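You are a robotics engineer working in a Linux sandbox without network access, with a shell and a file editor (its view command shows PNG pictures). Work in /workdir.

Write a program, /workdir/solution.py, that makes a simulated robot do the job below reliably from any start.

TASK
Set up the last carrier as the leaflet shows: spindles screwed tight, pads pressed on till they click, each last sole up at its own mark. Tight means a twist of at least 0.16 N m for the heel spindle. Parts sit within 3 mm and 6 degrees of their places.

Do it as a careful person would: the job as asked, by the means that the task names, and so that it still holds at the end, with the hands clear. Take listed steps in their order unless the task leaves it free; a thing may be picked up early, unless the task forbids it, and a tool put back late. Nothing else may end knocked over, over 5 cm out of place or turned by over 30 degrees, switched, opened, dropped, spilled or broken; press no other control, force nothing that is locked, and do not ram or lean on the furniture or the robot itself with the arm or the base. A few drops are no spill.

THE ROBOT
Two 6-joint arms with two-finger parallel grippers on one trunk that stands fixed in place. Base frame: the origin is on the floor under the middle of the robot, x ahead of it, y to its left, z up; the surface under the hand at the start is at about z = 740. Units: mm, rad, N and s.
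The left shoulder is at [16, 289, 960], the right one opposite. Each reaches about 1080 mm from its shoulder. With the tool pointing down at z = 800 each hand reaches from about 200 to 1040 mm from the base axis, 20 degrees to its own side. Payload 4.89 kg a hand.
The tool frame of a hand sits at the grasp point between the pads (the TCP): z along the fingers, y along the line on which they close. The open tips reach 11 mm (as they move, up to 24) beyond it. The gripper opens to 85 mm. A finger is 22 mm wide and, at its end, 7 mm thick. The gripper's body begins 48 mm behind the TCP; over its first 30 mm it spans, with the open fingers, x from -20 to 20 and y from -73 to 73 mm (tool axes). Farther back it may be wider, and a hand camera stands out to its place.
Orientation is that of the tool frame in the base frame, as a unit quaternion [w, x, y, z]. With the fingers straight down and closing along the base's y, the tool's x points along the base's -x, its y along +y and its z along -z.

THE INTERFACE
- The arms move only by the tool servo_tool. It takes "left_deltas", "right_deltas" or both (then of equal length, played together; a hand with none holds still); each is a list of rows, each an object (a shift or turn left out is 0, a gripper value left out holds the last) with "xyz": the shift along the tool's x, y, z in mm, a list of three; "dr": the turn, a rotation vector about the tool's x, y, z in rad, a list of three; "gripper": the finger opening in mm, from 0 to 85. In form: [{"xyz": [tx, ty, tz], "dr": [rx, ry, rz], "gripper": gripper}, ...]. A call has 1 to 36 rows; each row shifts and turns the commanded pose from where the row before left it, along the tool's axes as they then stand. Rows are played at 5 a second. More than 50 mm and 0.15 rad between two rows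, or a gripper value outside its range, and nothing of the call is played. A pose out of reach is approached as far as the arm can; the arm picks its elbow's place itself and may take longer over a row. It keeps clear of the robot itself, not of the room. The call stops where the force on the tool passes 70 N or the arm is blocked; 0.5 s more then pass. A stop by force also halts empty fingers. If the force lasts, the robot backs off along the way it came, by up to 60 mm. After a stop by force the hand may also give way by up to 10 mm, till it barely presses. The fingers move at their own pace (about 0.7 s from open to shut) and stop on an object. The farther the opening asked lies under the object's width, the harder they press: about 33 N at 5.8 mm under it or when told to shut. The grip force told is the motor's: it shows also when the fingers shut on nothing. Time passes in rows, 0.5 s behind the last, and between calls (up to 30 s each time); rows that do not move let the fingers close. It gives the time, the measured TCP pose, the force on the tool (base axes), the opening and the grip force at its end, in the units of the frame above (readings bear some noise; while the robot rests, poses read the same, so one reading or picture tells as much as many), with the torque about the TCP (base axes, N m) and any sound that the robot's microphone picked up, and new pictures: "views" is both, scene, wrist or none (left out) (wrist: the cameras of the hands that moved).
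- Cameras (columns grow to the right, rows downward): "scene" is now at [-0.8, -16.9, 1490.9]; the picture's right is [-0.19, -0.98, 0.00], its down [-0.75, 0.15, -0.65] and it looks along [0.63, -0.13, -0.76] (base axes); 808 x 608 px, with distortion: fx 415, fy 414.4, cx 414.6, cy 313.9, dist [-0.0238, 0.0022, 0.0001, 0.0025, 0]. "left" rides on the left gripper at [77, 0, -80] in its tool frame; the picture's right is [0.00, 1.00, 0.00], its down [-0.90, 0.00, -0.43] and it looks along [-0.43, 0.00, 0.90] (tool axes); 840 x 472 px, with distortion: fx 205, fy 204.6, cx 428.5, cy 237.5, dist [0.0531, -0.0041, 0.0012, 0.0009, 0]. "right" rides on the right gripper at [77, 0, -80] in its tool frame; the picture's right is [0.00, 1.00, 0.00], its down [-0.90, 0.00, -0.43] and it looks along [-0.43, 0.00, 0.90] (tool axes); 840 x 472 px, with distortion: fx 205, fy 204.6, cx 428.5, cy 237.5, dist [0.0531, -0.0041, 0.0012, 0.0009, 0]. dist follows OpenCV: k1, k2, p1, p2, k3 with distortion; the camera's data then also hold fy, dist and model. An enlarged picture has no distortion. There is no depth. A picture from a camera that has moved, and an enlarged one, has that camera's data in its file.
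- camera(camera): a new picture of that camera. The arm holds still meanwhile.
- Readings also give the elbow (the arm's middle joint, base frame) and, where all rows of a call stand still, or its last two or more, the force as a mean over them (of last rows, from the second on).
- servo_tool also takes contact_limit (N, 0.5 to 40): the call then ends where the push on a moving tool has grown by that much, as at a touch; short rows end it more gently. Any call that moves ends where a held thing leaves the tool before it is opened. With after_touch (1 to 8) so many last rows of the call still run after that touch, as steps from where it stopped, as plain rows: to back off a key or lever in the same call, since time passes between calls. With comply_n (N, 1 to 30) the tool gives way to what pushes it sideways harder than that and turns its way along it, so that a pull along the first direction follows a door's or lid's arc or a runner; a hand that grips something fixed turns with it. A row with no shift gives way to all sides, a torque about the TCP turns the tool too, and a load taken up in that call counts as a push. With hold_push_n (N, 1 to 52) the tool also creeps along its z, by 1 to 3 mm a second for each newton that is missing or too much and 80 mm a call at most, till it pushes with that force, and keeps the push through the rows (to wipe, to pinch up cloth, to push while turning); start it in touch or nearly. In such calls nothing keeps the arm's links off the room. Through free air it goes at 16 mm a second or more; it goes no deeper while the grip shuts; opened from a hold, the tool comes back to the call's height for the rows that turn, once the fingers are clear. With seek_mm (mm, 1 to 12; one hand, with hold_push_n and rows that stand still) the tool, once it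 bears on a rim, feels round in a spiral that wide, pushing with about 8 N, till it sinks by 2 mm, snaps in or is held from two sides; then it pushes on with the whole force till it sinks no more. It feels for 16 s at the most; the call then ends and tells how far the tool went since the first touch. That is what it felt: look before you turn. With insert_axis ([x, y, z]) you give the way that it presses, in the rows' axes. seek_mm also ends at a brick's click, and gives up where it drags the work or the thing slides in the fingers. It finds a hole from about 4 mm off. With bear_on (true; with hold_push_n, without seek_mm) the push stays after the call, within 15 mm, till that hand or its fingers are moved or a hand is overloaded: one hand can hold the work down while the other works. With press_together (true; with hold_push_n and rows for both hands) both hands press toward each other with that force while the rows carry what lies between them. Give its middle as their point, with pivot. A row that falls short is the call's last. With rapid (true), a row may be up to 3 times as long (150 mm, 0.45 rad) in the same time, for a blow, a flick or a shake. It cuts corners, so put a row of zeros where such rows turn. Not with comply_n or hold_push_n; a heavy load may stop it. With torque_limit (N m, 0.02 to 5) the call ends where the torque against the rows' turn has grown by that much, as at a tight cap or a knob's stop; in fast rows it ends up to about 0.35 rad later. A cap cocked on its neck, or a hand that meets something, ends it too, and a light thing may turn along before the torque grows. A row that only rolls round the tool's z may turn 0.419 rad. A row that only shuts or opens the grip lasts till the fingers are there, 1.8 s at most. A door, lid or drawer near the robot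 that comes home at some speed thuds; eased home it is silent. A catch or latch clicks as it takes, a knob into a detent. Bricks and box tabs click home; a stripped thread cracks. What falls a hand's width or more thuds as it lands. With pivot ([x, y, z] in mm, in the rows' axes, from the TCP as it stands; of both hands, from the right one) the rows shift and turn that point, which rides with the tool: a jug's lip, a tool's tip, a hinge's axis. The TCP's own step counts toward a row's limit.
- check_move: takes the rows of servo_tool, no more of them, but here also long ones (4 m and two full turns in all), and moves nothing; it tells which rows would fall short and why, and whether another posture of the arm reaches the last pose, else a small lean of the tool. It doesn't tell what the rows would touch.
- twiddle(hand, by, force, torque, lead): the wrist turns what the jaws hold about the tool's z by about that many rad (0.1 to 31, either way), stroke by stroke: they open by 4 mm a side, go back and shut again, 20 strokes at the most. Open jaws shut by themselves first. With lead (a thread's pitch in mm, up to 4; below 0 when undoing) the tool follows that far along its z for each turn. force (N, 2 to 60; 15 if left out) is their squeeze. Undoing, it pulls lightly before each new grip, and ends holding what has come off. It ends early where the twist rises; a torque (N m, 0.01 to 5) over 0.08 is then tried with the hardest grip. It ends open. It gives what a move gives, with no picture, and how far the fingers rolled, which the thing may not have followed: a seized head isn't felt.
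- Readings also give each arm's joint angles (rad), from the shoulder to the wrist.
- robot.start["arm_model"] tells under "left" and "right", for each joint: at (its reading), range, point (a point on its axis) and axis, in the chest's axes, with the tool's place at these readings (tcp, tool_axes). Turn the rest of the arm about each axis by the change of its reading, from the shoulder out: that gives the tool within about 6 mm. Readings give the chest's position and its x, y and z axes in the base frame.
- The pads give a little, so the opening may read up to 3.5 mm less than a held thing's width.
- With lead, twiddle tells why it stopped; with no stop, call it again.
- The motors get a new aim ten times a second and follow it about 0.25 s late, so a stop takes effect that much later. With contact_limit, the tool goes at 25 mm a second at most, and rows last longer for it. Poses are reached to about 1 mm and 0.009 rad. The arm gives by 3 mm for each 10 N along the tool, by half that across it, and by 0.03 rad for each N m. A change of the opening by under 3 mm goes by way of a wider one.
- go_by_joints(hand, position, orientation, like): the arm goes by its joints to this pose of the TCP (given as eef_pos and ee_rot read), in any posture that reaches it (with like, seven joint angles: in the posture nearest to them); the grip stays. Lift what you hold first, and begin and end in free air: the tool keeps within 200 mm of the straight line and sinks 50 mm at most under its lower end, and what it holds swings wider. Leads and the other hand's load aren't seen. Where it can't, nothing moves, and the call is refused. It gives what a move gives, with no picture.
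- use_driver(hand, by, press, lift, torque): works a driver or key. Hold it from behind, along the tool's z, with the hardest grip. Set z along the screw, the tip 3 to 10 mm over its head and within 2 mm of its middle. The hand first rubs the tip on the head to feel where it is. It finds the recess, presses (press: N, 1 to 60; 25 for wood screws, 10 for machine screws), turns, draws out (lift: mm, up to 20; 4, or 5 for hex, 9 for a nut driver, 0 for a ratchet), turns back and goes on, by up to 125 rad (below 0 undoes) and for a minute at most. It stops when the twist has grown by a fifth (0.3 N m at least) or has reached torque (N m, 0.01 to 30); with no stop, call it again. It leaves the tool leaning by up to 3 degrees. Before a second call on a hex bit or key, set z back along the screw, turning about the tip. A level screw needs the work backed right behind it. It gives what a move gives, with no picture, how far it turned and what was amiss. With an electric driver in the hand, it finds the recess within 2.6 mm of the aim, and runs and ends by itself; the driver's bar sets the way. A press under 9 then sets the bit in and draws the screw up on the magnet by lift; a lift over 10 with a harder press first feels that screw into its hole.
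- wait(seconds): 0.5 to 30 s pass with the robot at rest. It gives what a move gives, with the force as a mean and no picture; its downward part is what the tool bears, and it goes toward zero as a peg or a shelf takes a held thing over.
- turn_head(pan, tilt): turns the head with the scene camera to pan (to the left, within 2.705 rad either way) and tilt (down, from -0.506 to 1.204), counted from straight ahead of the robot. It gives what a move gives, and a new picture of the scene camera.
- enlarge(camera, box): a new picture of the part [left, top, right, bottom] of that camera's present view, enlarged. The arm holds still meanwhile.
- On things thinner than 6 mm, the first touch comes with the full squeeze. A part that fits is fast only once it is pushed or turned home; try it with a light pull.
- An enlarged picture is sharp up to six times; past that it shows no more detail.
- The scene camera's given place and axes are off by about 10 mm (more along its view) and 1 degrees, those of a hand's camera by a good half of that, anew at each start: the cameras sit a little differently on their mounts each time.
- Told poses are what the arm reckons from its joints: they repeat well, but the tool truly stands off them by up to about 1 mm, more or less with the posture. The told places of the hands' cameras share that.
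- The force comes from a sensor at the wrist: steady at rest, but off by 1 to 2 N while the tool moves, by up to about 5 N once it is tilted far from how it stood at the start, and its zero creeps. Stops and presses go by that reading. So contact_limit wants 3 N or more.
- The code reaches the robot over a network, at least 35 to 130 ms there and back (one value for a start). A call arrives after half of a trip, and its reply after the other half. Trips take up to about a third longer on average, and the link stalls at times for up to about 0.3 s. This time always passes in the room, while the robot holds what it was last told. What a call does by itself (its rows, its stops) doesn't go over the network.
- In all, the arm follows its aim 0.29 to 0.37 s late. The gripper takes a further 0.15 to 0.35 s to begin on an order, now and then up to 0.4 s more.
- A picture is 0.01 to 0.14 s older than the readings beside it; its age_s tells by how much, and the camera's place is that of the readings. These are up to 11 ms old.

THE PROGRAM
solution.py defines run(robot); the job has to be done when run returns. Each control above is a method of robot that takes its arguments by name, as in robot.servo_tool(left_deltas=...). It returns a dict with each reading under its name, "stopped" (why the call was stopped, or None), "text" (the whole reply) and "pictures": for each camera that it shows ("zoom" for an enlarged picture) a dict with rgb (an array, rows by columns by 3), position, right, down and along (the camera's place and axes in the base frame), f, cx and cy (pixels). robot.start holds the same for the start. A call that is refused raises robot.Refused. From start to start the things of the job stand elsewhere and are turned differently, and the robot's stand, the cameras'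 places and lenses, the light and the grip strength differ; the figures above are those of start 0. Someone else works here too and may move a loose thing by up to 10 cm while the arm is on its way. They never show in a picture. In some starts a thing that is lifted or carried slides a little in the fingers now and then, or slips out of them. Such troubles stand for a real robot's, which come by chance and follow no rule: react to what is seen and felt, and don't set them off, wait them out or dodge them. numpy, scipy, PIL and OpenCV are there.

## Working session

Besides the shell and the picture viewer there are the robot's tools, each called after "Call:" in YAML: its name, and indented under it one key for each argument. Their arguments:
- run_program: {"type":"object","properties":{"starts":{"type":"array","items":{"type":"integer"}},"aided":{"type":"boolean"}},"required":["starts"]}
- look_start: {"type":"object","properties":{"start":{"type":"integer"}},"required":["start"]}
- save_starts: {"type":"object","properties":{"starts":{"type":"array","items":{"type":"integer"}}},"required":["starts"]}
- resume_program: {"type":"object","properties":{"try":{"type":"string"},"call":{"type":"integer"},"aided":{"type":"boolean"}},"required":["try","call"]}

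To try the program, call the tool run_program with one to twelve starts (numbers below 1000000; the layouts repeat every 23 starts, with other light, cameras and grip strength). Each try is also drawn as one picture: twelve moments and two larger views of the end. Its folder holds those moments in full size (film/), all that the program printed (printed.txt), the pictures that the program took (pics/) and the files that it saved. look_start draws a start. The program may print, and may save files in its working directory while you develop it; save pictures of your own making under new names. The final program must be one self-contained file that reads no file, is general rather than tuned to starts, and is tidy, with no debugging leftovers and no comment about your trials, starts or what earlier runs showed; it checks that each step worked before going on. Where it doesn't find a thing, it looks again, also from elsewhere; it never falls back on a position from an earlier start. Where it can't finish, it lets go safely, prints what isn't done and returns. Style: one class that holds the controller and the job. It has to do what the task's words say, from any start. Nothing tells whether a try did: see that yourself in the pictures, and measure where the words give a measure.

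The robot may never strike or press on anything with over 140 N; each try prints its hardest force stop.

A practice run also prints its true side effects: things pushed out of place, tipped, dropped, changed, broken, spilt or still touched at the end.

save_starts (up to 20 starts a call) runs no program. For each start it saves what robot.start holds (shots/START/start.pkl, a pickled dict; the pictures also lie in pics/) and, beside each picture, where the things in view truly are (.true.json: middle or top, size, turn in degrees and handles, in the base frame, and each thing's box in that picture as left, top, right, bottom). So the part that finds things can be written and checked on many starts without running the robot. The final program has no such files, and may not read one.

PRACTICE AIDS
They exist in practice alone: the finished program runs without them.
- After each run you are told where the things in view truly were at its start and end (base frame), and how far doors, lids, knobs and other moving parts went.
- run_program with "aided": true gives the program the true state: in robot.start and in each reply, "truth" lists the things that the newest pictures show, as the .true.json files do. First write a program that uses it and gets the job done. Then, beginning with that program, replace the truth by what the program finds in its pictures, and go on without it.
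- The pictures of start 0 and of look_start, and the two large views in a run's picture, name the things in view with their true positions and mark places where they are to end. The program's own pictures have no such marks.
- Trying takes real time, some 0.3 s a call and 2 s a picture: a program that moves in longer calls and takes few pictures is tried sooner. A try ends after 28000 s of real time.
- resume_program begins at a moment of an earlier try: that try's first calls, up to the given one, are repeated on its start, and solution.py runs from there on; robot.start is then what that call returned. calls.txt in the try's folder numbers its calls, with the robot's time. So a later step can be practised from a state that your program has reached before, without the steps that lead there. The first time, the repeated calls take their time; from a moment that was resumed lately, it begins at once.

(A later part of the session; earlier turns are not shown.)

```bash
cd /workdir && cat src/p6_lasts.py
```

```text
    # ---------------------------------------------------------------- lasts

    def backed_off(self, last, grip):
        """The grip, drawn back till the gripper's body is clear of the last."""
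        while self.clearance([grip], hand_boxes(85)[8:], last.rings.reshape(-1, 3)) < 3:
            grip = grip @ pose(p=-1.5 * UP)
        return grip

    def side_grips(self, last, leans):
        """Grips (lean, tool in the last's frame) across sole and instep of a lying last; lean is toward the heel."""
        up = np.sign(last.pose[2, 1])
        for lean, flip in itertools.product(leans, (0, np.pi)):
            R = (rot(up * lean * UP) @ np.array([EX, up * UP, -up * EY]).T
                 @ rot(0.2 * up * max(lean, 0) * EX) @ rot((flip - 0.3 * up) * UP))
            grip = self.backed_off(last, pose(R, [16, 0, -20]))
            if abs(grip[1, 3]) < 7:
                yield lean, grip

    def sole_grips(self, last):
        """Grips (cost, tool in the last's frame) across the waist, from the side of the sole."""
        for x, lean, flip in itertools.product((-28, -36, -44, -52), (0, 0.15, 0.3, 0.45), (0, np.pi)):
            grip = self.backed_off(last, pose(rot(lean * EY) @ rot(flip * UP), [x, 0, -24]))
            yield (BALANCE - x) / 20, grip

    def crest_grips(self, last):
        """Grips (cost, tool in the last's frame) across the waist, from the side of the thimble."""
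        for x, lean, flip in itertools.product((-12, 0), (0, 0.25, 0.5), (0, np.pi)):
            yield (x - BALANCE) / 20, self.backed_off(last, pose(rot((np.pi + lean) * EY) @ rot(flip * UP), [x, 0, -8]))

    def lifting(self, hand, T, points):
        """The cost of taking or leaving a lying last with the tool at T."""
        cost = self.strain(hand, T, shifted(T, 55 * UP))
        if cost == np.inf or self.headroom(T, hand_boxes(60)) < 2:
            return np.inf
        return cost + self.crowding(hand, [shifted(T, rise * UP) for rise in (0, 20, 40, 60)], 85, points)

    def hands_apart(self, side, sole):
        """The room between the two grippers while one takes the last from the other."""
        points = filled(np.concatenate([hand_boxes(52), hand_boxes(70)[:8]]), 7)
        way = [inv(side) @ sole @ pose(p=-back * UP) for back in (0, 15, 30, 60)]
        return self.clearance(way, hand_boxes(SOLE_OPENING), points)

    def meeting(self, giver, side, sole, place, points):
        """The cost of passing the last from one grip to the other while it is at this place."""
        A, B, back = place @ side, place @ sole, pose(p=-90 * UP)
        if A[2, 2] > 0.05 or not self.reachable(giver, A):
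            return np.inf
        cost = self.strain(giver, A, A @ back, other=B) + self.strain(OTHER[giver], B, B @ back, other=A)
        if cost > 1.5 or self.arm_room(giver, [A, A @ back], points) < 10:
            return np.inf
        return cost + self.crossing(OTHER[giver], B @ back, A) / 30

    def meeting_places(self, giver, side, sole, points):
        """Different poses of the last at which it can pass from one grip to the other, the best first."""
        options = []
        for (spot, cost), yaw in itertools.product(MEETING_SPOTS.items(), AROUND[::2]):
            places = ((roll, pose(rot(yaw * UP) @ rot((np.pi + roll) * EX), [*spot, 215]))
                      for roll in (0, -0.35, 0.35, -0.7, 0.7))
            options.append(cheapest((cost + abs(roll) + self.meeting(giver, side, sole, place, points), place)
                                    for roll, place in places))
        return [place for cost, place in sorted(options, key=lambda option: option[0]) if cost < 1.5]

    def plan_pass(self, last, seat):
        """The best way for one hand to lift the last and the other to set it on its seat, if there is one."""
        points, options = self.obstacles(last), []
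        for giver in HANDS:
            sides = [(abs(lean) + self.lifting(giver, last.pose @ side, points), side)
                     for lean, side in self.side_grips(last, (0, -0.2, -0.4, 0.2))]
            sides = [option for option in sides if option[0] < np.inf]
            soles = [(cost + self.setting(OTHER[giver], last, inv(sole), seat)[0], sole)
                     for cost, sole in (self.sole_grips(last) if sides else ())]
            options += [(a + b, giver, side, sole) for a, side in sides for b, sole in soles if b < np.inf]
        for _, giver, side, sole in sorted(options, key=lambda option: option[0]):
            places = self.hands_apart(side, sole) > 5 and self.meeting_places(giver, side, sole, points)
            if places:
                return Record(giver=giver, side=side, sole=sole, places=places)
        return None

    def room_on_mat(self, last, T, points):
        """How far a last that lies at T is from the mat's edges and all else."""
        hull = skin(last, T)[::3]
        plate = outside(apply(inv(self.plate), hull), -PLATE_HALF, PLATE_HALF).min()
        return min(plate, 25 - outside(hull, *MAT_EDGES).max(), points.query(hull, distance_upper_bound=30)[0].min())

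    def landings(self, last, grips, least, slants=(0.85, 0.7)):
        """The ways to lay the last on a flank with that much room, from grips (cost, hand, tool), the best first.

        A last that is held by its waist is let go at a slant, from which it tips over.
        """
        points, options = self.obstacles(last), []
        tree, steady = KDTree(points), -1 if last.foot == 'R' else 1
        for spot, yaw, flank in itertools.product(LAST_SPOTS, AROUND, (1, -1)):
            rest = rolled(last, spot, yaw, flank * LYING_ROLL)
            room = self.room_on_mat(last, rest, tree)
            for cost, hand, grip in grips if room > least else ():
                if abs(grip[1, 1]) > 0.7:
                    rolls = slants if grip[2, 2] < 0 else np.pi - np.array(slants)
                    places = [rolled(last, spot, yaw, flank * roll) for roll in rolls]
                else:
                    places = [rest] * int(flank * grip[1, 2] < 0)
                options += [(cost + self.lifting(hand, place @ grip, points) + 0.5 * (flank != steady) - room / 50,
                             Record(giver=hand, side=grip, sole=None, place=place, rest=rest)) for place in places]
        return [way for cost, way in sorted(options, key=lambda option: option[0]) if cost < np.inf]

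    def plan_relay(self, last, seat, leans):
        """A way to lay the last down where it can be passed on from, if there is one."""
        points = self.obstacles(last)
        grips = itertools.chain(self.side_grips(last, leans), self.sole_grips(last), self.crest_grips(last))
        grips = sorted(((abs(cost) + self.lifting(hand, last.pose @ grip, points), hand, grip)
                        for cost, grip in grips for hand in HANDS if tilt(last.pose @ grip) < 1.1),
                       key=lambda grip: grip[0])
        grips = [grip for hand in HANDS for grip in [own for own in grips if own[1] == hand][:3] if grip[0] < np.inf]
        ways = self.landings(last, grips, 15) or self.landings(last, grips, 3)
        return next((way for way in ways if self.plan_pass(moved(last, way.rest), seat)), None)

    def drag_grips(self, last):
        """Grips (cost, tool pose, opening) on a lying last that need not bear it; the last ones reach flat over it."""
        for lean, side in self.side_grips(last, FIRM_LEANS + FAR_LEANS):
            yield abs(lean), last.pose @ side, last.width - 2
        up, hull = np.sign(last.pose[2, 1]), skin(last, last.pose)
        for x, yaw, lean in itertools.product((-6, -14, -22), (0.6, 0.75), (0.9, 1.)):
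            T = downward(apply(last.pose, [x, 0, -7]), heading(last.pose[:3, 0]) + up * yaw, lean)
            T = T @ pose(rot((np.pi + 0.45 * up) * UP), -8 * UP)
            while self.clearance([T], hand_boxes(85), hull) < 1:
                T = shifted(T, UP)
            yield 1.5 + abs(x + 12) / 20 + abs(yaw - 0.75) + abs(lean - 1), T, last.width + 7

    def plan_drag(self, last):
        """The best way to draw a lying last toward the arm that is nearest to it, if there is one."""
        hand = min(HANDS, key=lambda hand: np.linalg.norm(self.root(hand) - last.pose[:3, 3]))
        toward, points = unit((self.root(hand) - last.pose[:3, 3]) * [1, 1, 0]), self.obstacles(last)
        tree, options = KDTree(points), []

        def room(pull):
            return self.room_on_mat(last, shifted(last.pose, pull), tree)

        pulls = [length * level(angle) for angle in AROUND for length in (30, 60, 90, 120)]
        pulls = [pull for pull in pulls if pull @ toward > 15
                 and room(pull) > 10 and min(room(pull / 4), room(pull / 2)) > min(10, room(0) - 1)]
        for (cost, T, opening), pull in itertools.product(self.drag_grips(last), pulls):
            cost += self.strain(hand, T, shifted(T, 55 * UP), shifted(T, pull)) - pull @ toward / 50
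            if cost < cheapest(options)[0] and self.headroom(T, hand_boxes(60)) > 0:
                way = [shifted(T, share * pull + rise * UP) for share in (0, 0.5, 1) for rise in (-3, 30)]
                options.append((cost + self.crowding(hand, way, 85, points),
                                Record(hand=hand, grip=T, opening=opening, pull=pull)))
        cost, way = cheapest(options)[:2]
        return way if cost < np.inf else None

    def drag(self, last):
        """Draws a last that is too far off to be lifted over the mat; tells whether there was a way to."""
        way = self.plan_drag(last) if abs(last.pose[2, 1]) > 0.8 else None
        T = way and self.approach(way.hand, last, way.grip)
        if T is not None:
            self.feel(way.hand, shifted(T, -4 * UP), 5, step=3)
            self.move(way.hand, shifted(self.tcp(way.hand), 3 * UP))
            self.fingers(way.hand, way.opening)
            self.servo(way.hand, self.rows((T, shifted(T, way.pull)), 6, 1) + [STILL])
            self.fingers(way.hand, 85)
            last.pose = shifted(last.pose, (self.tcp(way.hand) - T)[:3, 3] * [1, 1, 0])
            self.feel(way.hand, shifted(self.tcp(way.hand), 60 * UP), 15)
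            self.search(last)
        return way is not None

    def measure_last(self, hand, slack=(8, 4, 8, 0.08, 0.15, 0.08)):
        """Measures with both hands' cameras how this hand holds the last."""
        last, tool = self.load[hand], self.tcp(hand)
        self.require_hold(hand)
        views = [self.look(camera, apply(tool @ last.in_hand, last.middle), 560) for camera in (hand, OTHER[hand])]
        for slides in ([(0, 0)], itertools.product((0, 12, 24), np.linspace(-0.9, 0.9, 13))):
            quality, in_hand = self.sight_load(hand, views, slack, slides, 14., tool[:3, 2])
            if quality > 0.72:
                break
        if quality < 0.5:
            raise RuntimeError('the last is not seen in the hand')
        last.in_hand = in_hand
        last.glimpse = self.glimpse(hand, views[0])

    def glimpse(self, hand, view):
        """How the held last shows to the hand's own camera and fingers, for telling later whether it slid."""
        quality, in_hand = self.sight_load(hand, [view], [3, 2, 3, 0.002, 0.002, 0.002], reach=6.)
        return Record(quality=quality, place=in_hand[:3, 3], opening=self.opening(hand))

    def check_last(self, hand, view):
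        """Tells whether the held last may have slid; if so, both hands meet again to measure it."""
        last = self.load[hand]
        then, now = last.glimpse, self.glimpse(hand, view)
        if (then and now.quality > 0.6 * then.quality and abs(now.opening - then.opening) < 0.3
                and np.linalg.norm(now.place - then.place) < 3):
            return False
        self.travel(hand, last.way.place @ inv(last.in_hand))
        self.travel(OTHER[hand], last.way.watch, grip=85)
        self.measure_last(hand, (8, 0.1, 8, 0.001, 0.15, 0.001))
        self.park(OTHER[hand])
        return True

    def pass_last(self, last):
        """Passes the last from the hand that lifted it to the other, which takes it from the sole."""
        way = last.way
        giver, taker = way.giver, OTHER[way.giver]
        way.place = way.places[len(self.troubles) % len(way.places)]
        self.park(taker)
        self.travel(giver, way.place @ inv(last.in_hand))
        self.require_hold(giver)
        self.travel(taker, way.place @ way.sole @ pose(p=-80 * UP), grip=SOLE_OPENING)
        self.measure_last(giver)
        if self.hands_apart(inv(last.in_hand), way.sole) < 0:
            raise RuntimeError('the last has slid too far to be passed on')
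        grip = self.tcp(giver) @ last.in_hand @ way.sole
        backs = [back for back in (70, 55) if self.reachable(taker, grip @ pose(p=-back * UP))][:1] + [40]
        self.move(taker, *(grip @ pose(p=-back * UP) for back in backs), step=15)
        if self.feel(taker, grip, 6) or not self.gripping(last, self.fingers(taker, last.width - 12)):
            raise RuntimeError('the other hand did not get hold of the last')
        last.in_hand = inv(self.tcp(taker)) @ self.tcp(giver) @ last.in_hand
        self.load = {giver: None, taker: last}
        self.fingers(giver, 70)
        way.watch, last.glimpse = self.tcp(giver) @ pose(p=-90 * UP), None
        self.move(giver, way.watch, step=15)
        self.fingers(giver, 85)
        self.measure_last(taker)
        self.rise(taker, 20)

    def bring_last(self, last, spindle, seat):
        """Gets the last sole up into the hand that can set it on the spindle, and gives that hand."""
        for _ in range(14):
            hand = self.holder(last)
            if hand is None:
                goal = spindle.pose @ seat
                last.way = self.plan_pass(last, goal) or self.plan_relay(last, goal, FIRM_LEANS)
                if last.way is None and self.drag(last):
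                    continue
                last.way = last.way or self.plan_relay(last, goal, FAR_LEANS)
                if last.way is None:
                    last.rebuffs += 1
                    break
                if last.way.sole is not None:
                    self.inspect(OTHER[last.way.giver], spindle, goal @ last.way.sole)
                self.pick(last.way.giver, last, last.pose @ last.way.side)
            elif hand != last.way.giver:
                self.park(OTHER[hand])
                return hand
            elif last.way.sole is None:
                self.lay_down(hand, last.way.place)
                last.pose = last.way.rest
            else:
                self.pass_last(last)
        raise RuntimeError('the last cannot be brought within reach')

    def inspect(self, hand, part, T):
        """Fits a part on the plate in a view from over the tool pose T."""
        self.hover(hand, T, 50, 85)
        self.relocate(part, self.view_of(hand, part))

    def thread_on(self, hand, T):
        """Feels for the spindle's pin with the held last, giving way to the side where it binds.

        A push on the rim tips the last in the fingers and so draws its thimble toward the heel;
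        the search therefore begins a little toward the toe.
        """
        last = self.load[hand]
        spot = shifted(T, self.plate[:3, :2] @ [(0, 1.8, -1.8)[last.misses % 3], 2])
        last.glimpse = None
        self.move(hand, shifted(spot, (last.depth + 4) * UP), step=4)
        free = self.force(hand)
        for tries in range(6):
            self.feel(hand, shifted(spot, (last.depth - 13) * UP), 3.5 + tries / 4, step=1)
            self.require_hold(hand)
            here = self.tcp(hand)
            if (here - T)[2, 3] < last.depth - 10:
                return self.push_home(hand, T, free)
            push = (self.force(hand) - free) * [1, 1, 0]
            spot = shifted(T, (here - T)[:3, 3] * [1, 1, 0] + 0.7 * push / max(1.5, np.linalg.norm(push)))
            self.move(hand, shifted(spot, (here - T)[2, 3] * UP))
        last.misses += 1
        raise RuntimeError('the last does not go on its spindle')

    def push_home(self, hand, T, free):
        """Pushes the held last down its pin; where it jams, the hand eases off and shifts, to the heel first."""
        across, along = self.plate[:3, :2].T
        stride, heights = -1.8, []
        for force in (7, 9, 12, 12, 12, 15, 15, 15, 15):
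            self.press(hand, T, force)
            self.require_hold(hand)
            heights.append((self.tcp(hand) - T)[2, 3])
            if heights[-1] < 1.5 or heights[-1] < 6 and len(heights) > 3 and np.ptp(heights[-3:]) < 1:
                return
            push = self.force(hand) - free
            if push @ along * np.sign(stride) < -5:
                stride = -stride
            shift = 1.5 * UP + stride * along + np.clip(push @ across / 5, -0.8, 0.8) * across
            self.move(hand, shifted(self.tcp(hand), shift))
        raise RuntimeError('the last jams on its spindle')

    def set_last(self):
        """Sets the last that is in hand, or else the nearest free one that is not hemmed in, on its spindle."""
        def remoteness(part):
            distance = min(np.linalg.norm(self.root(hand) - part.pose[:3, 3]) for hand in HANDS)
            return self.holder(part) is None, part.rebuffs, distance

        last = min((part for part in self.parts if part.kind == 'last' and not part.placed), key=remoteness)
        spindle = self.placed_at('spindle', last.column, SPINDLE_ROW)
        R = self.plate[:3, :3] @ np.array([EY, EX, -UP]).T
        seat = inv(pose(spindle.pose[:3, :3])) @ pose(R, LAST_SEAT * UP - R @ last.thimble)
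        hand = self.bring_last(last, spindle, seat)
        self.thread_on(hand, self.line_up(hand, spindle, seat))
        last.home = False
        return self.let_go(hand, spindle.pose @ seat)

    def straighten(self, last, trim):
        """Takes a last that sits askew, lifts its toe off the pad and sets it down straight but for the trim."""
        hand, grip = last.hand, last.pose @ last.way.sole
        T = turned(last.seat, trim * UP, apply(last.seat, last.thimble)) @ last.way.sole
        self.travel(hand, shifted(grip, 60 * UP), SOLE_OPENING)
        self.feel(hand, grip, 6)
        free = self.force(hand)
        if not self.gripping(last, self.fingers(hand, last.width - 12)):
            raise RuntimeError('the fingers missed the last')
        self.load[hand], last.placed, last.in_hand = last, False, inv(last.way.sole)
        height = max(0, (self.tcp(hand) - T)[2, 3]) + 8
        self.feel(hand, shifted(self.tcp(hand), 8 * UP), 20, step=2)
        self.move(hand, shifted(T, height * UP), step=1.5, turn=0.02)
        self.push_home(hand, T, free)
        self.let_go(hand, last.seat)

    def seat_last(self, last):
        """Presses a last home on its spindle, and sets it straight where it sits askew."""
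        trim = None
        for allowed in (1.5, 1.5, 1.8, 2.1, 2.4):
            if not last.home:
                last.home = self.press_on(last.hand, apply(last.seat, HEEL), (12, 20, 32), lambda height: height < 2)
            self.confirm(last)
            aside = apply(inv(last.seat) @ last.pose, last.middle)[1] - last.middle[1]
            last.home = last.home and (apply(last.pose, last.thimble) - apply(last.seat, last.thimble))[2] < 2.5
            if last.home and abs(aside) < allowed:
                return
            trim = 0. if trim is None else trim + np.clip(aside / 85, -0.03, 0.03)
            self.straighten(last, trim)
        raise RuntimeError('the last does not sit right on its spindle')

    def revisit(self, column):
        """Goes back over the last at this mark, which the later work may have shifted."""
        last = next(part for part in self.parts if part.kind == 'last' and part.column == column)
        if not last.placed:
            return self.set_last()
        self.hover(last.hand, last.grip, 65, SOLE_OPENING)
        return last
```

```bash
cd /workdir && cat src/p1_motion.py
```

```text
class LastCarrierJob:
    """The controller of both arms and the job."""

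    def __init__(self, robot):
        self.robot = robot
        self.state = dict(robot.start)
        self.lenses = dict(robot.start['pictures'])
        self.frame = {name: pose(p=PLATE_LEVEL * UP) for name in self.lenses}
        self.mount = {hand: inv(self.frame[hand] @ self.tcp(hand)) @ self.told_pose(self.lenses[hand])
                      for hand in HANDS}
        self.mount_error = {name: np.eye(4) for name in self.lenses}
        self.gains = {name: np.ones(3, np.float32) for name in self.lenses}
        self.load = {hand: None for hand in HANDS}
        self.plate = None
        self.parts = [new_part(kind, np.eye(4)) for kind in ('pad', 'spindle', 'post') * 4 + ('tag',)]
        self.parts += [new_part('last', np.eye(4), colour, 'R') for colour in LAST_SCALE for _ in 'LR']
        for part in self.parts:
            part.lost = True
        self.fixtures = []
        self.visited = []
        self.sounds = ''
        self.troubles = []
        self.plate_checked = False
        self.mishaps = (RuntimeError, ValueError, robot.Refused)

    # ---------------------------------------------------------------- readings and kinematics

    def call(self, control, **arguments):
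        reply = getattr(self.robot, control)(**arguments)
        self.state.update(reply)
        self.sounds += ''.join(reply['text'].split('heard')[1:])
        return reply

    def tcp(self, hand):
        w, x, y, z = self.state[hand + '_ee_rot']
        told = pose(Rotation.from_quat([x, y, z, w]).as_matrix(), self.state[hand + '_eef_pos'])
        return inv(self.frame[hand]) @ told

    def opening(self, hand):
        return self.state[hand + '_opening']

    def root(self, hand):
        return apply(inv(self.frame[hand]), ARM_ROOT * [1, -SIDE[hand], 1])

    def joints(self, hand, T, margin=0.):
        """The joint angles of a tool pose, or None unless they are within range by the margin."""
        mirror = np.diag([1., -SIDE[hand], 1, 1])
        T = mirror @ self.frame[hand] @ T @ mirror
        x, y, z = T[:3, 3] - HAND * T[:3, 2] - ARM_ROOT
        radius = max(np.hypot(x, y), ARM_OFFSET)
        swing = np.arctan2(y, x) - np.arcsin(ARM_OFFSET / radius)
        R = rot(-swing * UP) @ T[:3, :3] @ TOOL_AT_ZERO.T
        pitch = np.arctan2(-R[0, 1], -R[2, 1])
        out, rise = np.sqrt(radius ** 2 - ARM_OFFSET ** 2) - WRIST * np.cos(pitch), z + WRIST * np.sin(pitch)
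        bend = np.clip((out ** 2 + rise ** 2 - UPPER_ARM ** 2 - FOREARM ** 2) / (2 * UPPER_ARM * FOREARM), -1, 1)
        elbow = np.arccos(bend)
        shoulder = np.arctan2(out, rise) - np.arctan2(FOREARM * np.sin(elbow), UPPER_ARM + FOREARM * bend)
        q = np.array([swing, shoulder, elbow, (shoulder + elbow - pitch + 1.3) % (2 * np.pi) - 1.3,
                      np.arccos(np.clip(R[1, 1], -1, 1)), np.arctan2(-R[1, 0], R[1, 2])])
        room = min((q - JOINT_LOW).min(), (JOINT_HIGH - q).min(), (radius - ARM_OFFSET - 30) / 100)
        return q if room > margin else None

    def arm(self, hand, q):
        """The tool pose at these joint angles, and the arm as a chain of points."""
        pitch, swing = q[1] + q[2] - q[3], rot(q[0] * UP)
        R = swing @ rot(pitch * EY) @ rot(-q[4] * EX) @ rot(q[5] * EY) @ TOOL_AT_ZERO
        elbow = UPPER_ARM * rot(q[1] * EY)[:, 2]
        wrist = elbow + FOREARM * rot((q[1] + q[2]) * EY)[:, 2]
        aside = ARM_OFFSET * EY
        chain = np.array([aside, elbow + aside, elbow, wrist, wrist + aside,
                          wrist + aside + WRIST * rot(pitch * EY)[:, 0]]) @ swing.T + ARM_ROOT
        mirror = np.diag([1., -SIDE[hand], 1, 1])
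        into = inv(self.frame[hand]) @ mirror
        tool = into @ pose(R, chain[-1] + HAND * R[:, 2]) @ mirror
        chain = np.vstack([apply(into, chain), apply(tool, -110 * UP)])
        return tool, np.linspace(chain[:-1], chain[1:], 8).reshape(-1, 3)

    def links(self, hand, T):
        return self.arm(hand, self.joints(hand, T, -np.inf))[1]

    def reachable(self, hand, *poses, margin=0.02):
        return all(self.joints(hand, T, margin) is not None for T in poses)

    # ---------------------------------------------------------------- clearance

    def holder(self, part):
        return next((hand for hand in HANDS if self.load[hand] is part), None)

    def resting(self, *without):
        """The parts that are known to be on the bench."""
        return [part for part in self.parts
                if not (part.lost or self.holder(part) or any(part is other for other in without))]

    def floor(self, points):
        """The height of the plate, the mat or the table under the points."""
        on_plate = outside(apply(inv(self.plate), points), -PLATE_HALF, PLATE_HALF) < 2
        return np.where(on_plate, 0, np.where(outside(points, *MAT_EDGES) < 2, MAT, TABLE))

    def obstacles(self, *without):
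        """Points on everything known to stand on the bench."""
        if self.plate is None:
            return np.zeros((0, 3))
        loose = [skin(part, part.pose)[::3] for part in self.resting(*without)]
        rim = block(*PLATE_HALF, 0, 0, 10)
        rim = rim[(np.abs(rim[:, :2]) > PLATE_HALF - 1).any(1)]
        slot = block(25, 7, 0, SLOT_TOP) + SLOT
        leaflet = block(LEAFLET.half_width, LEAFLET.depth / 2, 0, LEAFLET.height, 28)
        leaflet[:, 1] += LEAFLET.foot + LEAFLET.depth / 2 + LEAFLET.slope * leaflet[:, 2]
        return np.concatenate(loose + self.fixtures + [apply(self.plate, rim), apply(self.plate, slot), leaflet])

    def clearance(self, poses, boxes, points):
        """The least distance between boxes that ride with the tool and the points; 30 at the most."""
        least, tips = 30., corners(boxes)
        for T in poses:
            hull = apply(T, tips)
            near = points[((points > hull.min(0) - least) & (points < hull.max(0) + least)).all(1)]
            if len(near):
                local = apply(inv(T), near)[:, None]
                beyond = np.maximum(boxes[:, 0] - local, local - boxes[:, 1])
                gaps = np.linalg.norm(beyond.clip(0), axis=2) + beyond.max(2).clip(None, 0)
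                least = min(least, gaps.min())
        return least

    def headroom(self, T, boxes):
        """How far the boxes' lowest corner is above the floor."""
        hull = apply(T, corners(boxes))
        return (hull[:, 2] - self.floor(hull)).min()

    def arm_room(self, hand, poses, points):
        """The least room between the arm's links and the bench with the things on it; 30 at the most."""
        chain = np.concatenate([self.links(hand, T)[LINK_RADII > 60] for T in poses])
        low = chain[(chain[:, 2] < LEAFLET.height + 100) & (outside(chain, *BENCH) < 300)]
        return min(cdist(low, points).min(initial=100), low[:, 2].min(initial=100) - TABLE) - 70

    def arms_apart(self, hand, poses):
        """The least room between this arm at these poses and the other, with their hands and loads."""
        def body(side, T, shape):
            return np.vstack([self.links(side, T), apply(T, shape)]), np.r_[LINK_RADII, np.full(len(shape), 18)]

        own, other = (filled(self.swept_boxes(side, self.opening(side)), 40) for side in (hand, OTHER[hand]))
        beside, reach = body(OTHER[hand], self.tcp(OTHER[hand]), other)
        return min((cdist(points, beside) - radii[:, None] - reach).min()
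                   for points, radii in (body(hand, T, own) for T in poses))

    def crossing(self, hand, T, other):
        """How much room is lacking to the other arm at its pose, when this one swings from its parking place to T."""
        start, end = (self.joints(hand, stop, -np.inf) for stop in (self.parking_pose(hand), T))
        beside, reach = self.links(OTHER[hand], other), LINK_RADII + LINK_RADII[:, None]
        gaps = [(cdist(self.arm(hand, q)[1], beside) - reach).min() for q in np.linspace(start, end, 20)]
        return max(0, 15 - min(gaps))

    def swept_boxes(self, hand, opening):
        boxes = hand_boxes(opening)
        if self.load[hand] is None:
            return boxes
        pieces = np.array_split(apply(self.load[hand].in_hand, self.load[hand].rings), 4)
        return np.concatenate([boxes, [[piece.min((0, 1)), piece.max((0, 1))] for piece in pieces]])

    # ---------------------------------------------------------------- motion

    def servo(self, hand, rows, **limits):
        """Plays rows, as many calls as it takes, up to the first stop."""
        for first in range(0, len(rows), 36):
            reply = self.call('servo_tool', **{hand + '_deltas': rows[first:first + 36]}, **limits)
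            if reply['stopped']:
                break
        return reply

    @staticmethod
    def rows(poses, step, turn):
        """Rows along straight lines through the poses."""
        rows = []
        for A, B in zip(poses, poses[1:]):
            shift, spin = B[:3, 3] - A[:3, 3], rotvec(inv(A) @ B)
            count = max(1, int(np.ceil(max(np.linalg.norm(shift) / step, np.linalg.norm(spin) / turn))))
            for i in range(count):
                axes = A[:3, :3] @ rot(spin * i / count)
                rows.append({'xyz': (shift @ axes / count).tolist(), 'dr': (spin / count).tolist()})
        return rows

    def move(self, hand, *poses, step=45., turn=0.14, grip=None):
        """Goes through free air along straight lines, and comes to rest."""
        rows = self.rows((self.tcp(hand),) + poses, step, turn) + [STILL, STILL]
        if grip is not None:
            rows[0]['gripper'] = grip
        reply = self.servo(hand, rows)
        if reply['stopped']:
            raise RuntimeError(f'the {hand} arm was stopped: {reply["stopped"]}')
        if np.linalg.norm(self.tcp(hand)[:3, 3] - poses[-1][:3, 3]) > 12:
            raise RuntimeError(f'the {hand} arm did not get to its goal')

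    def feel(self, hand, goal, force, step=5., turn=0.05):
        """Goes straight toward the goal and tells whether a touch ended the way."""
        reply = self.servo(hand, self.rows((self.tcp(hand), goal), step, turn), contact_limit=force)
        if reply['stopped'] and 'as much as was asked' not in reply['stopped']:
            raise RuntimeError(f'the {hand} arm was stopped: {reply["stopped"]}')
        return bool(reply['stopped'])

    def force(self, hand):
        """The force on the resting tool."""
        return self.servo(hand, [STILL] * 3)[hand + '_contact_force'] @ self.frame[hand][:3, :3]

    def fingers(self, hand, opening):
        self.servo(hand, [{'gripper': float(np.clip(opening, 0, 85))}, STILL])
        return self.opening(hand)

    def raised(self, hand, T, height, inward=0):
        """The pose lifted to that height, drawn toward the shoulder as far as the reach needs."""
        T = shifted(T, max(0, height - T[2, 3]) * UP)
        toward = unit((self.root(hand) - T[:3, 3]) * [1, 1, 0])
        poses = (shifted(T, pull * toward) for pull in range(inward, inward + 200, 10))
        return next((T for T in poses if self.reachable(hand, T, margin=0)), None)

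    def swing(self, hand, A, B, step, turn):
        """Poses on the way from A to B along which every joint turns evenly."""
        start, end = self.joints(hand, A, -np.inf), self.joints(hand, B, -np.inf)
        dense = [self.arm(hand, q)[0] for q in np.linspace(start, end, 81)]
        cost = np.cumsum([0] + [max(np.linalg.norm(b[:3, 3] - a[:3, 3]) / step,
                                    np.linalg.norm(rotvec(inv(a) @ b)) / turn) + 1e-6
                                for a, b in zip(dense, dense[1:])])
        shares = np.interp(np.linspace(0, cost[-1], int(cost[-1] * 1.05) + 2), cost, np.linspace(0, 1, 81))
        return dense, [self.arm(hand, start + (end - start) * share)[0] for share in shares[1:]]

    def travel(self, hand, goal, grip=None, step=45., turn=0.14):
        """Takes the hand to a pose in free air, as directly as the bench and the other arm allow."""
        if not self.reachable(hand, goal, margin=-0.05):
            raise RuntimeError(f'the {hand} arm cannot reach its goal')
        start, points, alone = self.tcp(hand), self.obstacles(), self.parked(OTHER[hand])
        boxes = self.swept_boxes(hand, max(self.opening(hand), grip or 0))
        measures = [] if self.plate is None else [
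            lambda poses: min(self.headroom(T, boxes) for T in poses),
            lambda poses: self.clearance(poses, boxes, points),
            lambda poses: self.arm_room(hand, poses[::3], points) + 10]
        ends = [shifted(T, rise * UP) for T in (start, goal) for rise in range(0, 120, 10)]
        needs = [(measure, min(15, measure(ends) - 1.5)) for measure in measures]
        if not alone:
            needs.append((lambda poses: self.arms_apart(hand, poses[::3]),
                          min(0, self.arms_apart(hand, [start, goal]) - 5)))
        pulls, ways = (0,) if alone else (0, 120, 240), []
        for lift, first, second in sorted(itertools.product(range(0, 400, 25), pulls, pulls), key=sum):
            height = min(start[2, 3], goal[2, 3]) + lift
            A, B = self.raised(hand, start, height, first), self.raised(hand, goal, height, second)
            if A is None or B is None:
                continue
            dense, way = self.swing(hand, A, B, step, turn)
            for T, end in ((A, start), (B, goal)):
                dense += [shifted(end, share * (T - end)[:3, 3]) for share in np.linspace(0, 1, 18)]
            if all(measure(dense) >= least for measure, least in needs):
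                up, down = ([] if np.allclose(T, end, atol=0.5) else [T] for T, end in ((A, start), (goal, B)))
                ways.append(up + way + down)
                if self.feasible(hand, ways[-1]):
                    ways = ways[-1:]
                    break
                if len(ways) == 20:
                    break
        if not ways:
            raise RuntimeError(f'no free way for the {hand} arm')
        self.move(hand, *ways[0], step=step, turn=turn, grip=grip)

    def feasible(self, hand, poses):
        """Whether the robot finds the way through the poses within its reach and clear of its own body."""
        poses = poses[::-1 - (len(poses) - 1) // 36][::-1]
        rows = self.rows([self.tcp(hand)] + poses, np.inf, np.inf)
        try:
            return 'fall short' not in self.robot.check_move(**{hand + '_deltas': rows})['text']
        except self.robot.Refused:
            return False

    def rise(self, hand, by, step=30.):
        """Lifts the hand straight up, as far as that or its reach."""
        T = self.tcp(hand)
        heights = [height for height in np.linspace(0, by, 9) if self.reachable(hand, shifted(T, height * UP), margin=-0.05)]
        self.move(hand, shifted(T, max(heights, default=0) * UP), step=step)

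    def strain(self, hand, *poses, other=None, margin=0.04):
        """How awkward these poses are for the arm; infinite if out of reach or too near the other arm."""
        joints = [self.joints(hand, T, margin) for T in poses]
        if any(q is None for q in joints):
            return np.inf
        beside = self.links(OTHER[hand], self.parking_pose(OTHER[hand]) if other is None else other)
        if any((cdist(self.arm(hand, q)[1], beside) < LINK_RADII + LINK_RADII[:, None]).any() for q in joints):
            return np.inf
        room = np.minimum(joints - JOINT_LOW, JOINT_HIGH - joints).min()
        stretch = max(0, 0.5 - min(q[2] for q in joints))
        way = np.abs(joints[0] - self.joints(hand, self.tcp(hand), -np.inf)).sum()
        return max(0, 0.35 - room) + 1.5 * stretch + 0.01 * way

    def parking_pose(self, hand):
        """A pose out to the arm's own side, away from the bench."""
        for swing in SIDE[hand] * np.arange(0.5, 2.3, 0.25):
            spot = ARM_ROOT * [1, -SIDE[hand], 1] + (370 if self.plate is None else 470) * level(swing) + 160 * UP
            T = inv(self.frame[hand]) @ downward(spot, swing)
            if self.plate is None or outside(T[:3, 3], *BENCH) > 150 and T[1, 3] < BENCH[1, 1] + 30:
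                break
        return T

    def parked(self, hand):
        return np.linalg.norm((self.tcp(hand) - self.parking_pose(hand))[:3, 3]) < 10

    def park(self, hand):
        if not self.parked(hand):
            self.travel(hand, self.parking_pose(hand))
```

```bash
cd /workdir && cat lg; ls; ./lg 035_start47 203 262 | cut -c1-220
```

```text
#!/usr/bin/env python3
import sys,re
run,a,b=sys.argv[1],int(sys.argv[2]),int(sys.argv[3]); pat=sys.argv[4] if len(sys.argv)>4 else ''; mom=len(sys.argv)>5
n=0
for l in open(f'/workdir/runs/{run}/log.txt'):
    m=re.match(r'\s*[\d.]+ (\d+) ',l)
    if m: n=int(m.group(1))
    if not a<=n<=b or not re.match(r'\s*[\d.]+ ',l): continue
    if pat.startswith('!'):
        if re.search(pat[1:],l): continue
    elif pat and not re.search(pat,l): continue
    l=re.sub(r'^\s*[\d.]+ ','',l.rstrip()); l=re.sub(r'\w+/(\w+/\w+) ',r'\1 ',l)
    l=re.sub(r'stopped in row (\d+) \(\w+ hand\): the force on the tool changed by as much as was asked.*?(?=heard|the \w+ tool went|$)',r'TOUCH\1 ',l)
    l=re.sub(r", 'insert_axis': \[.*?\]",'',l); l=l.replace("'contact_limit': ",'')
    if not mom: l=re.sub(r' M \[.*?\]','',l)
    l=re.sub(r'(-?\d+\.\d\d+)(?=[^\]]*\] F)',lambda m:f'{float(m.group(1)):.1f}',l)
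    l=re.sub(r'-0\.(?=[ \]])','0',l); l=re.sub(r'(\d)\.(?=[ \]])',r'\1',l); l=re.sub(r' +',' ',l).replace('[ ','[').replace(' ]',']')
    print(l[:260])
__pycache__
build.sh
dev
job.py
k0.py
layout.py
lg
mont.py
pics
runs
shots
solution.py
src
start0
203 look left confirm/view_of
 fit seen_at spindle 0.68 [-51.7 -52.62 0] moved [-0.32 0.33 0] [0 0 0]
SAVED 2 at call 203
205 travel/move l 13 [-380.6 -181.1 119.2] F [-0.7 -0.3 -0.8] w 42.0 0.1
206 look left approach/view_of
 fit settle spindle 0.76 [-380.36 -182.66 8] moved [-0.56 -0.34 0] [0 0 0]
207 approach/move l 5 [-380.4 -181.9 86.4] F [-0.7 -0.3 -0.2] w 42.0 0.0
208 pick/feel l 10 {7} [-380.4 -183.0 38.2] F [-0.3 -0.1 -0.2] w 42.0 0.0
209 pick/move l 3 [-380.3 -182.8 38.1] F [-0.2 -0.2 -0.2] w 42.0 0.1
210 take/fingers l 2 [-380.4 -182.8 38.2] F [-0.1 0 -0.2] w 28.1 26.6
211 rise/move l 7 [-380.1 -183.0 72.6] F [-0.1 0 -2.2] w 28.1 27.2
213 travel/move l 17 [47.2 -72.0 81.9] F [-0.6 0.7 -2.2] w 28.1 27.1
214 look left set_spindle/line_up
 sight check_hold spindle 0.84 in tool [0.24 -0.09 30.59] moved [-0.02 -0.08 0.51] [0 0 0]
 fit relocate hole 1.00 [52.3 -52.84 0] moved [0.3 -0.34 0] [0 0 0]
215 line_up/move l 3 [52.9 -53.2 81.7] F [-0.3 -0.2 -2.1] w 28.1 26.7
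216 line_up/feel l 7 {6} [52.2 -52.3 47.0] F [-0.5 0.2 -2.2] w 28.1 26.3
217 engage/move l 3 [52.5 -52.2 44.5] F [-0.7 0 -1.8] w 28.1 26.8
218 engage/force l 3 [52.5 -52.2 44.6] F [-0.7 -0.1 -1.8] w 28.1 26.8
219 engage/feel l 8 {4} [52.5 -53.0 39.3] F [-0.6 1 -2.7] w 28.1 26.6 TOUCH6 
220 set_spindle/engage l 15 [53.5 -53.0 38.0] F [2.7 -1 2.7] w 28.1 26.8
221 set_spindle/engage l 3 [53.4 -53.1 38.0] F [2.6 1.8 -5.2] w 28.1 27.8
222 engage/force l 3 [53.4 -53.1 38.0] F [2.7 2 -5] w 28.1 27.1
223 engage/move l 3 [53.5 -53.0 38.0] F [0.1 3.8 -15.4] w 28.1 26.7
224 set_spindle/engage l 15 [52.4 -53.2 39.9] F [-0.9 4.7 -13.1] w 28.1 27.0
225 engage/move l 4 [52.2 -53.7 40.4] F [-0.5 7.7 -19.3] w 28.1 27.1
226 engage/force l 3 [52.2 -53.7 40.4] F [-0.5 7.6 -19.4] w 28.1 26.3
227 engage/feel l 5 {4} [52.3 -53.8 40.5] F [1 5.5 -7.5] w 28.1 26.4
TROUBLE Traceback (most recent call last):
228 free_hands/fingers l 2 [52.3 -53.8 40.5] F [1.2 5.5 -7.2] w 28.1 26.8
229 take_stock/free_hands l 16 {15} [51.6 -56.5 44.7] F [-1.6 -5.9 5.1] w 27.6 27.1 TOUCH4 
231 travel/move l 3 [48.9 -69.7 80.7] F [-1.1 0.7 -15.3] w 15.9 0.1 stopped in row 3 (left hand): the held thing left the tool; the commanded pose is now the measured one
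TROUBLE Traceback (most recent call last):
232 free_hands/fingers l 2 [48.9 -69.7 80.6] F [-0.1 0.2 -0.6] w 15.9 0.0
233 free_hands/fingers l 2 [48.9 -69.7 80.6] F [0 0.2 -0.4] w 32.0 0.2
234 take_stock/free_hands l 16 {15} [48.8 -70.2 160.6] F [0.2 -0.5 -1.2] w 32.0 0.0
236 travel/move l 7 [0.3 -72.8 329.7] F [0.1 -0.6 -0.3] w 85.2 0.0
237 look left follow_plate/view_from_above
 fit follow_plate plate 0.24 [-0.52 -2.23 0] moved [-0.52 -2.23 0] [0 0 0.01]
 fit <genexpr> plate 0.96 [-1.67 -13.96 0] moved [0.33 2.04 0] [0 0 0]
 fit <genexpr> plate 0.96 [-1.66 -13.96 0] moved [-5.66 2.04 0] [0 0 0]
 fit <genexpr> plate 0.96 [-1.67 -13.96 0] moved [0.33 -3.96 0] [0 0 0]
 fit <genexpr> plate 0.96 [-1.66 -13.96 0] moved [-5.66 -3.96 0] [0 0 0]
 fit <genexpr> plate 0.96 [-1.67 -13.96 0] moved [6.33 2.04 0] [0 0 0]
 fit <genexpr> plate 0.65 [-26.85 -12.6 0] moved [-0.85 3.4 0] [0 0 0]
SEARCH spindle [48.88 -69.43 50.6]
239 travel/move l 5 [-41.7 -109.9 247.4] F [-0.9 0.3 -0.5] w 85.2 0.1
240 look left <genexpr>/view_from_above
 fit settle pad 0.97 [-203.28 -184.91 -12] moved [1.58 0.95 0] [0 0 0]
 fit settle pad 0.99 [217.28 -183.48 -12] moved [-0.72 0.77 0] [0 0 0]
 fit settle pad 0.96 [-55.69 -140.02 -12] moved [-0.18 0.53 0] [0 0 0]
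 fit settle post 0.91 [259.47 -181.94 8] moved [-1.26 0.59 0] [0 0 0]
 fit settle pad 0.98 [55.83 -174.69 -12] moved [-0.14 0.68 0] [0 0 0]
 fit settle tag 1.00 [-0.21 -180.76 2] moved [1.22 0.83 0] [0 0 0]
242 travel/move l 18 [-40.4 -144.5 211.7] F [-0.1 -0.2 -0.5] w 85.2 0.1
243 look left borne_out/view_from_above
243 BORNE spindle True [48.45 -69.41 44] [47.9 -69.17 44] [0 0 1] 0.78
FOUND [47.9 -69.17 8] [0 0 1]
245 travel/move l 6 [47.9 -68.5 120.0] F [-0.1 0.6 -0.5] w 42.4 0.0
246 look left approach/view_of
 fit settle spindle 0.75 [47.4 -69.18 8] moved [-0.5 -0.01 0] [0 0 0]
247 approach/move l 5 [47.1 -69.2 86.6] F [-0.7 -0.1 -0.2] w 42.4 0.0
248 pick/feel l 10 {7} [47.5 -69.2 37.5] F [0 -0.3 -0.6] w 42.4 0.1
249 pick/move l 3 [47.5 -69.5 38.0] F [-0.5 0.1 -0.4] w 42.4 0.1
250 take/fingers l 2 [47.6 -68.9 38.1] F [0.3 1.4 -0.5] w 27.6 26.5
251 rise/move l 7 [46.5 -67.9 76.3] F [-0.1 -1.6 -7.8] w 16.4 0.0 stopped in row 7 (left hand): the held thing left the tool; the commanded pose is now the measured one
TROUBLE Traceback (most recent call last):
252 free_hands/fingers l 2 [46.7 -68.0 75.9] F [-0.1 -0.2 -0.5] w 16.4 0.0
253 free_hands/fingers l 2 [46.7 -68.0 75.9] F [-0.2 -0.4 -0.5] w 32.5 0.1
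254 take_stock/free_hands l 16 {15} [47.2 -68.7 155.6] F [-0.5 -0.2 -0.4] w 32.5 0.1
256 travel/move l 19 [-2.6 -85.7 329.9] F [0.1 -0.3 -0.7] w 85.2 0.1
257 look left follow_plate/view_from_above
 fit follow_plate plate 0.96 [-1.81 -16.06 0] moved [-0.15 -2.09 0] [0 0 -0.01]
SEARCH spindle [46.08 -67.62 46.3]
259 travel/move l 5 [-43.3 -108.7 246.3] F [-1.2 -0.2 -0.6] w 85.2 0.1
260 look left <genexpr>/view_from_above
 fit settle pad 0.97 [-203.29 -185.07 -12] moved [1.57 0.79 0] [0 0 0]
 fit settle pad 0.99 [217.25 -183.58 -12] moved [-0.75 0.67 0] [0 0 0]
 fit settle pad 0.97 [-55.71 -140.09 -12] moved [-0.2 0.45 0] [0 0 0]
 fit settle post 0.90 [259.38 -181.97 8] moved [-1.35 0.57 0] [0 0 0]
 fit settle pad 0.98 [55.83 -174.86 -12] moved [-0.14 0.52 0] [0 0 0]
 fit settle tag 1.00 [-0.3 -180.85 2] moved [1.13 0.74 0] [0 0 -0.01]
262 travel/move l 18 [-44.1 -145.9 212.9] F [-0.7 0 0] w 85.2 0.0
```

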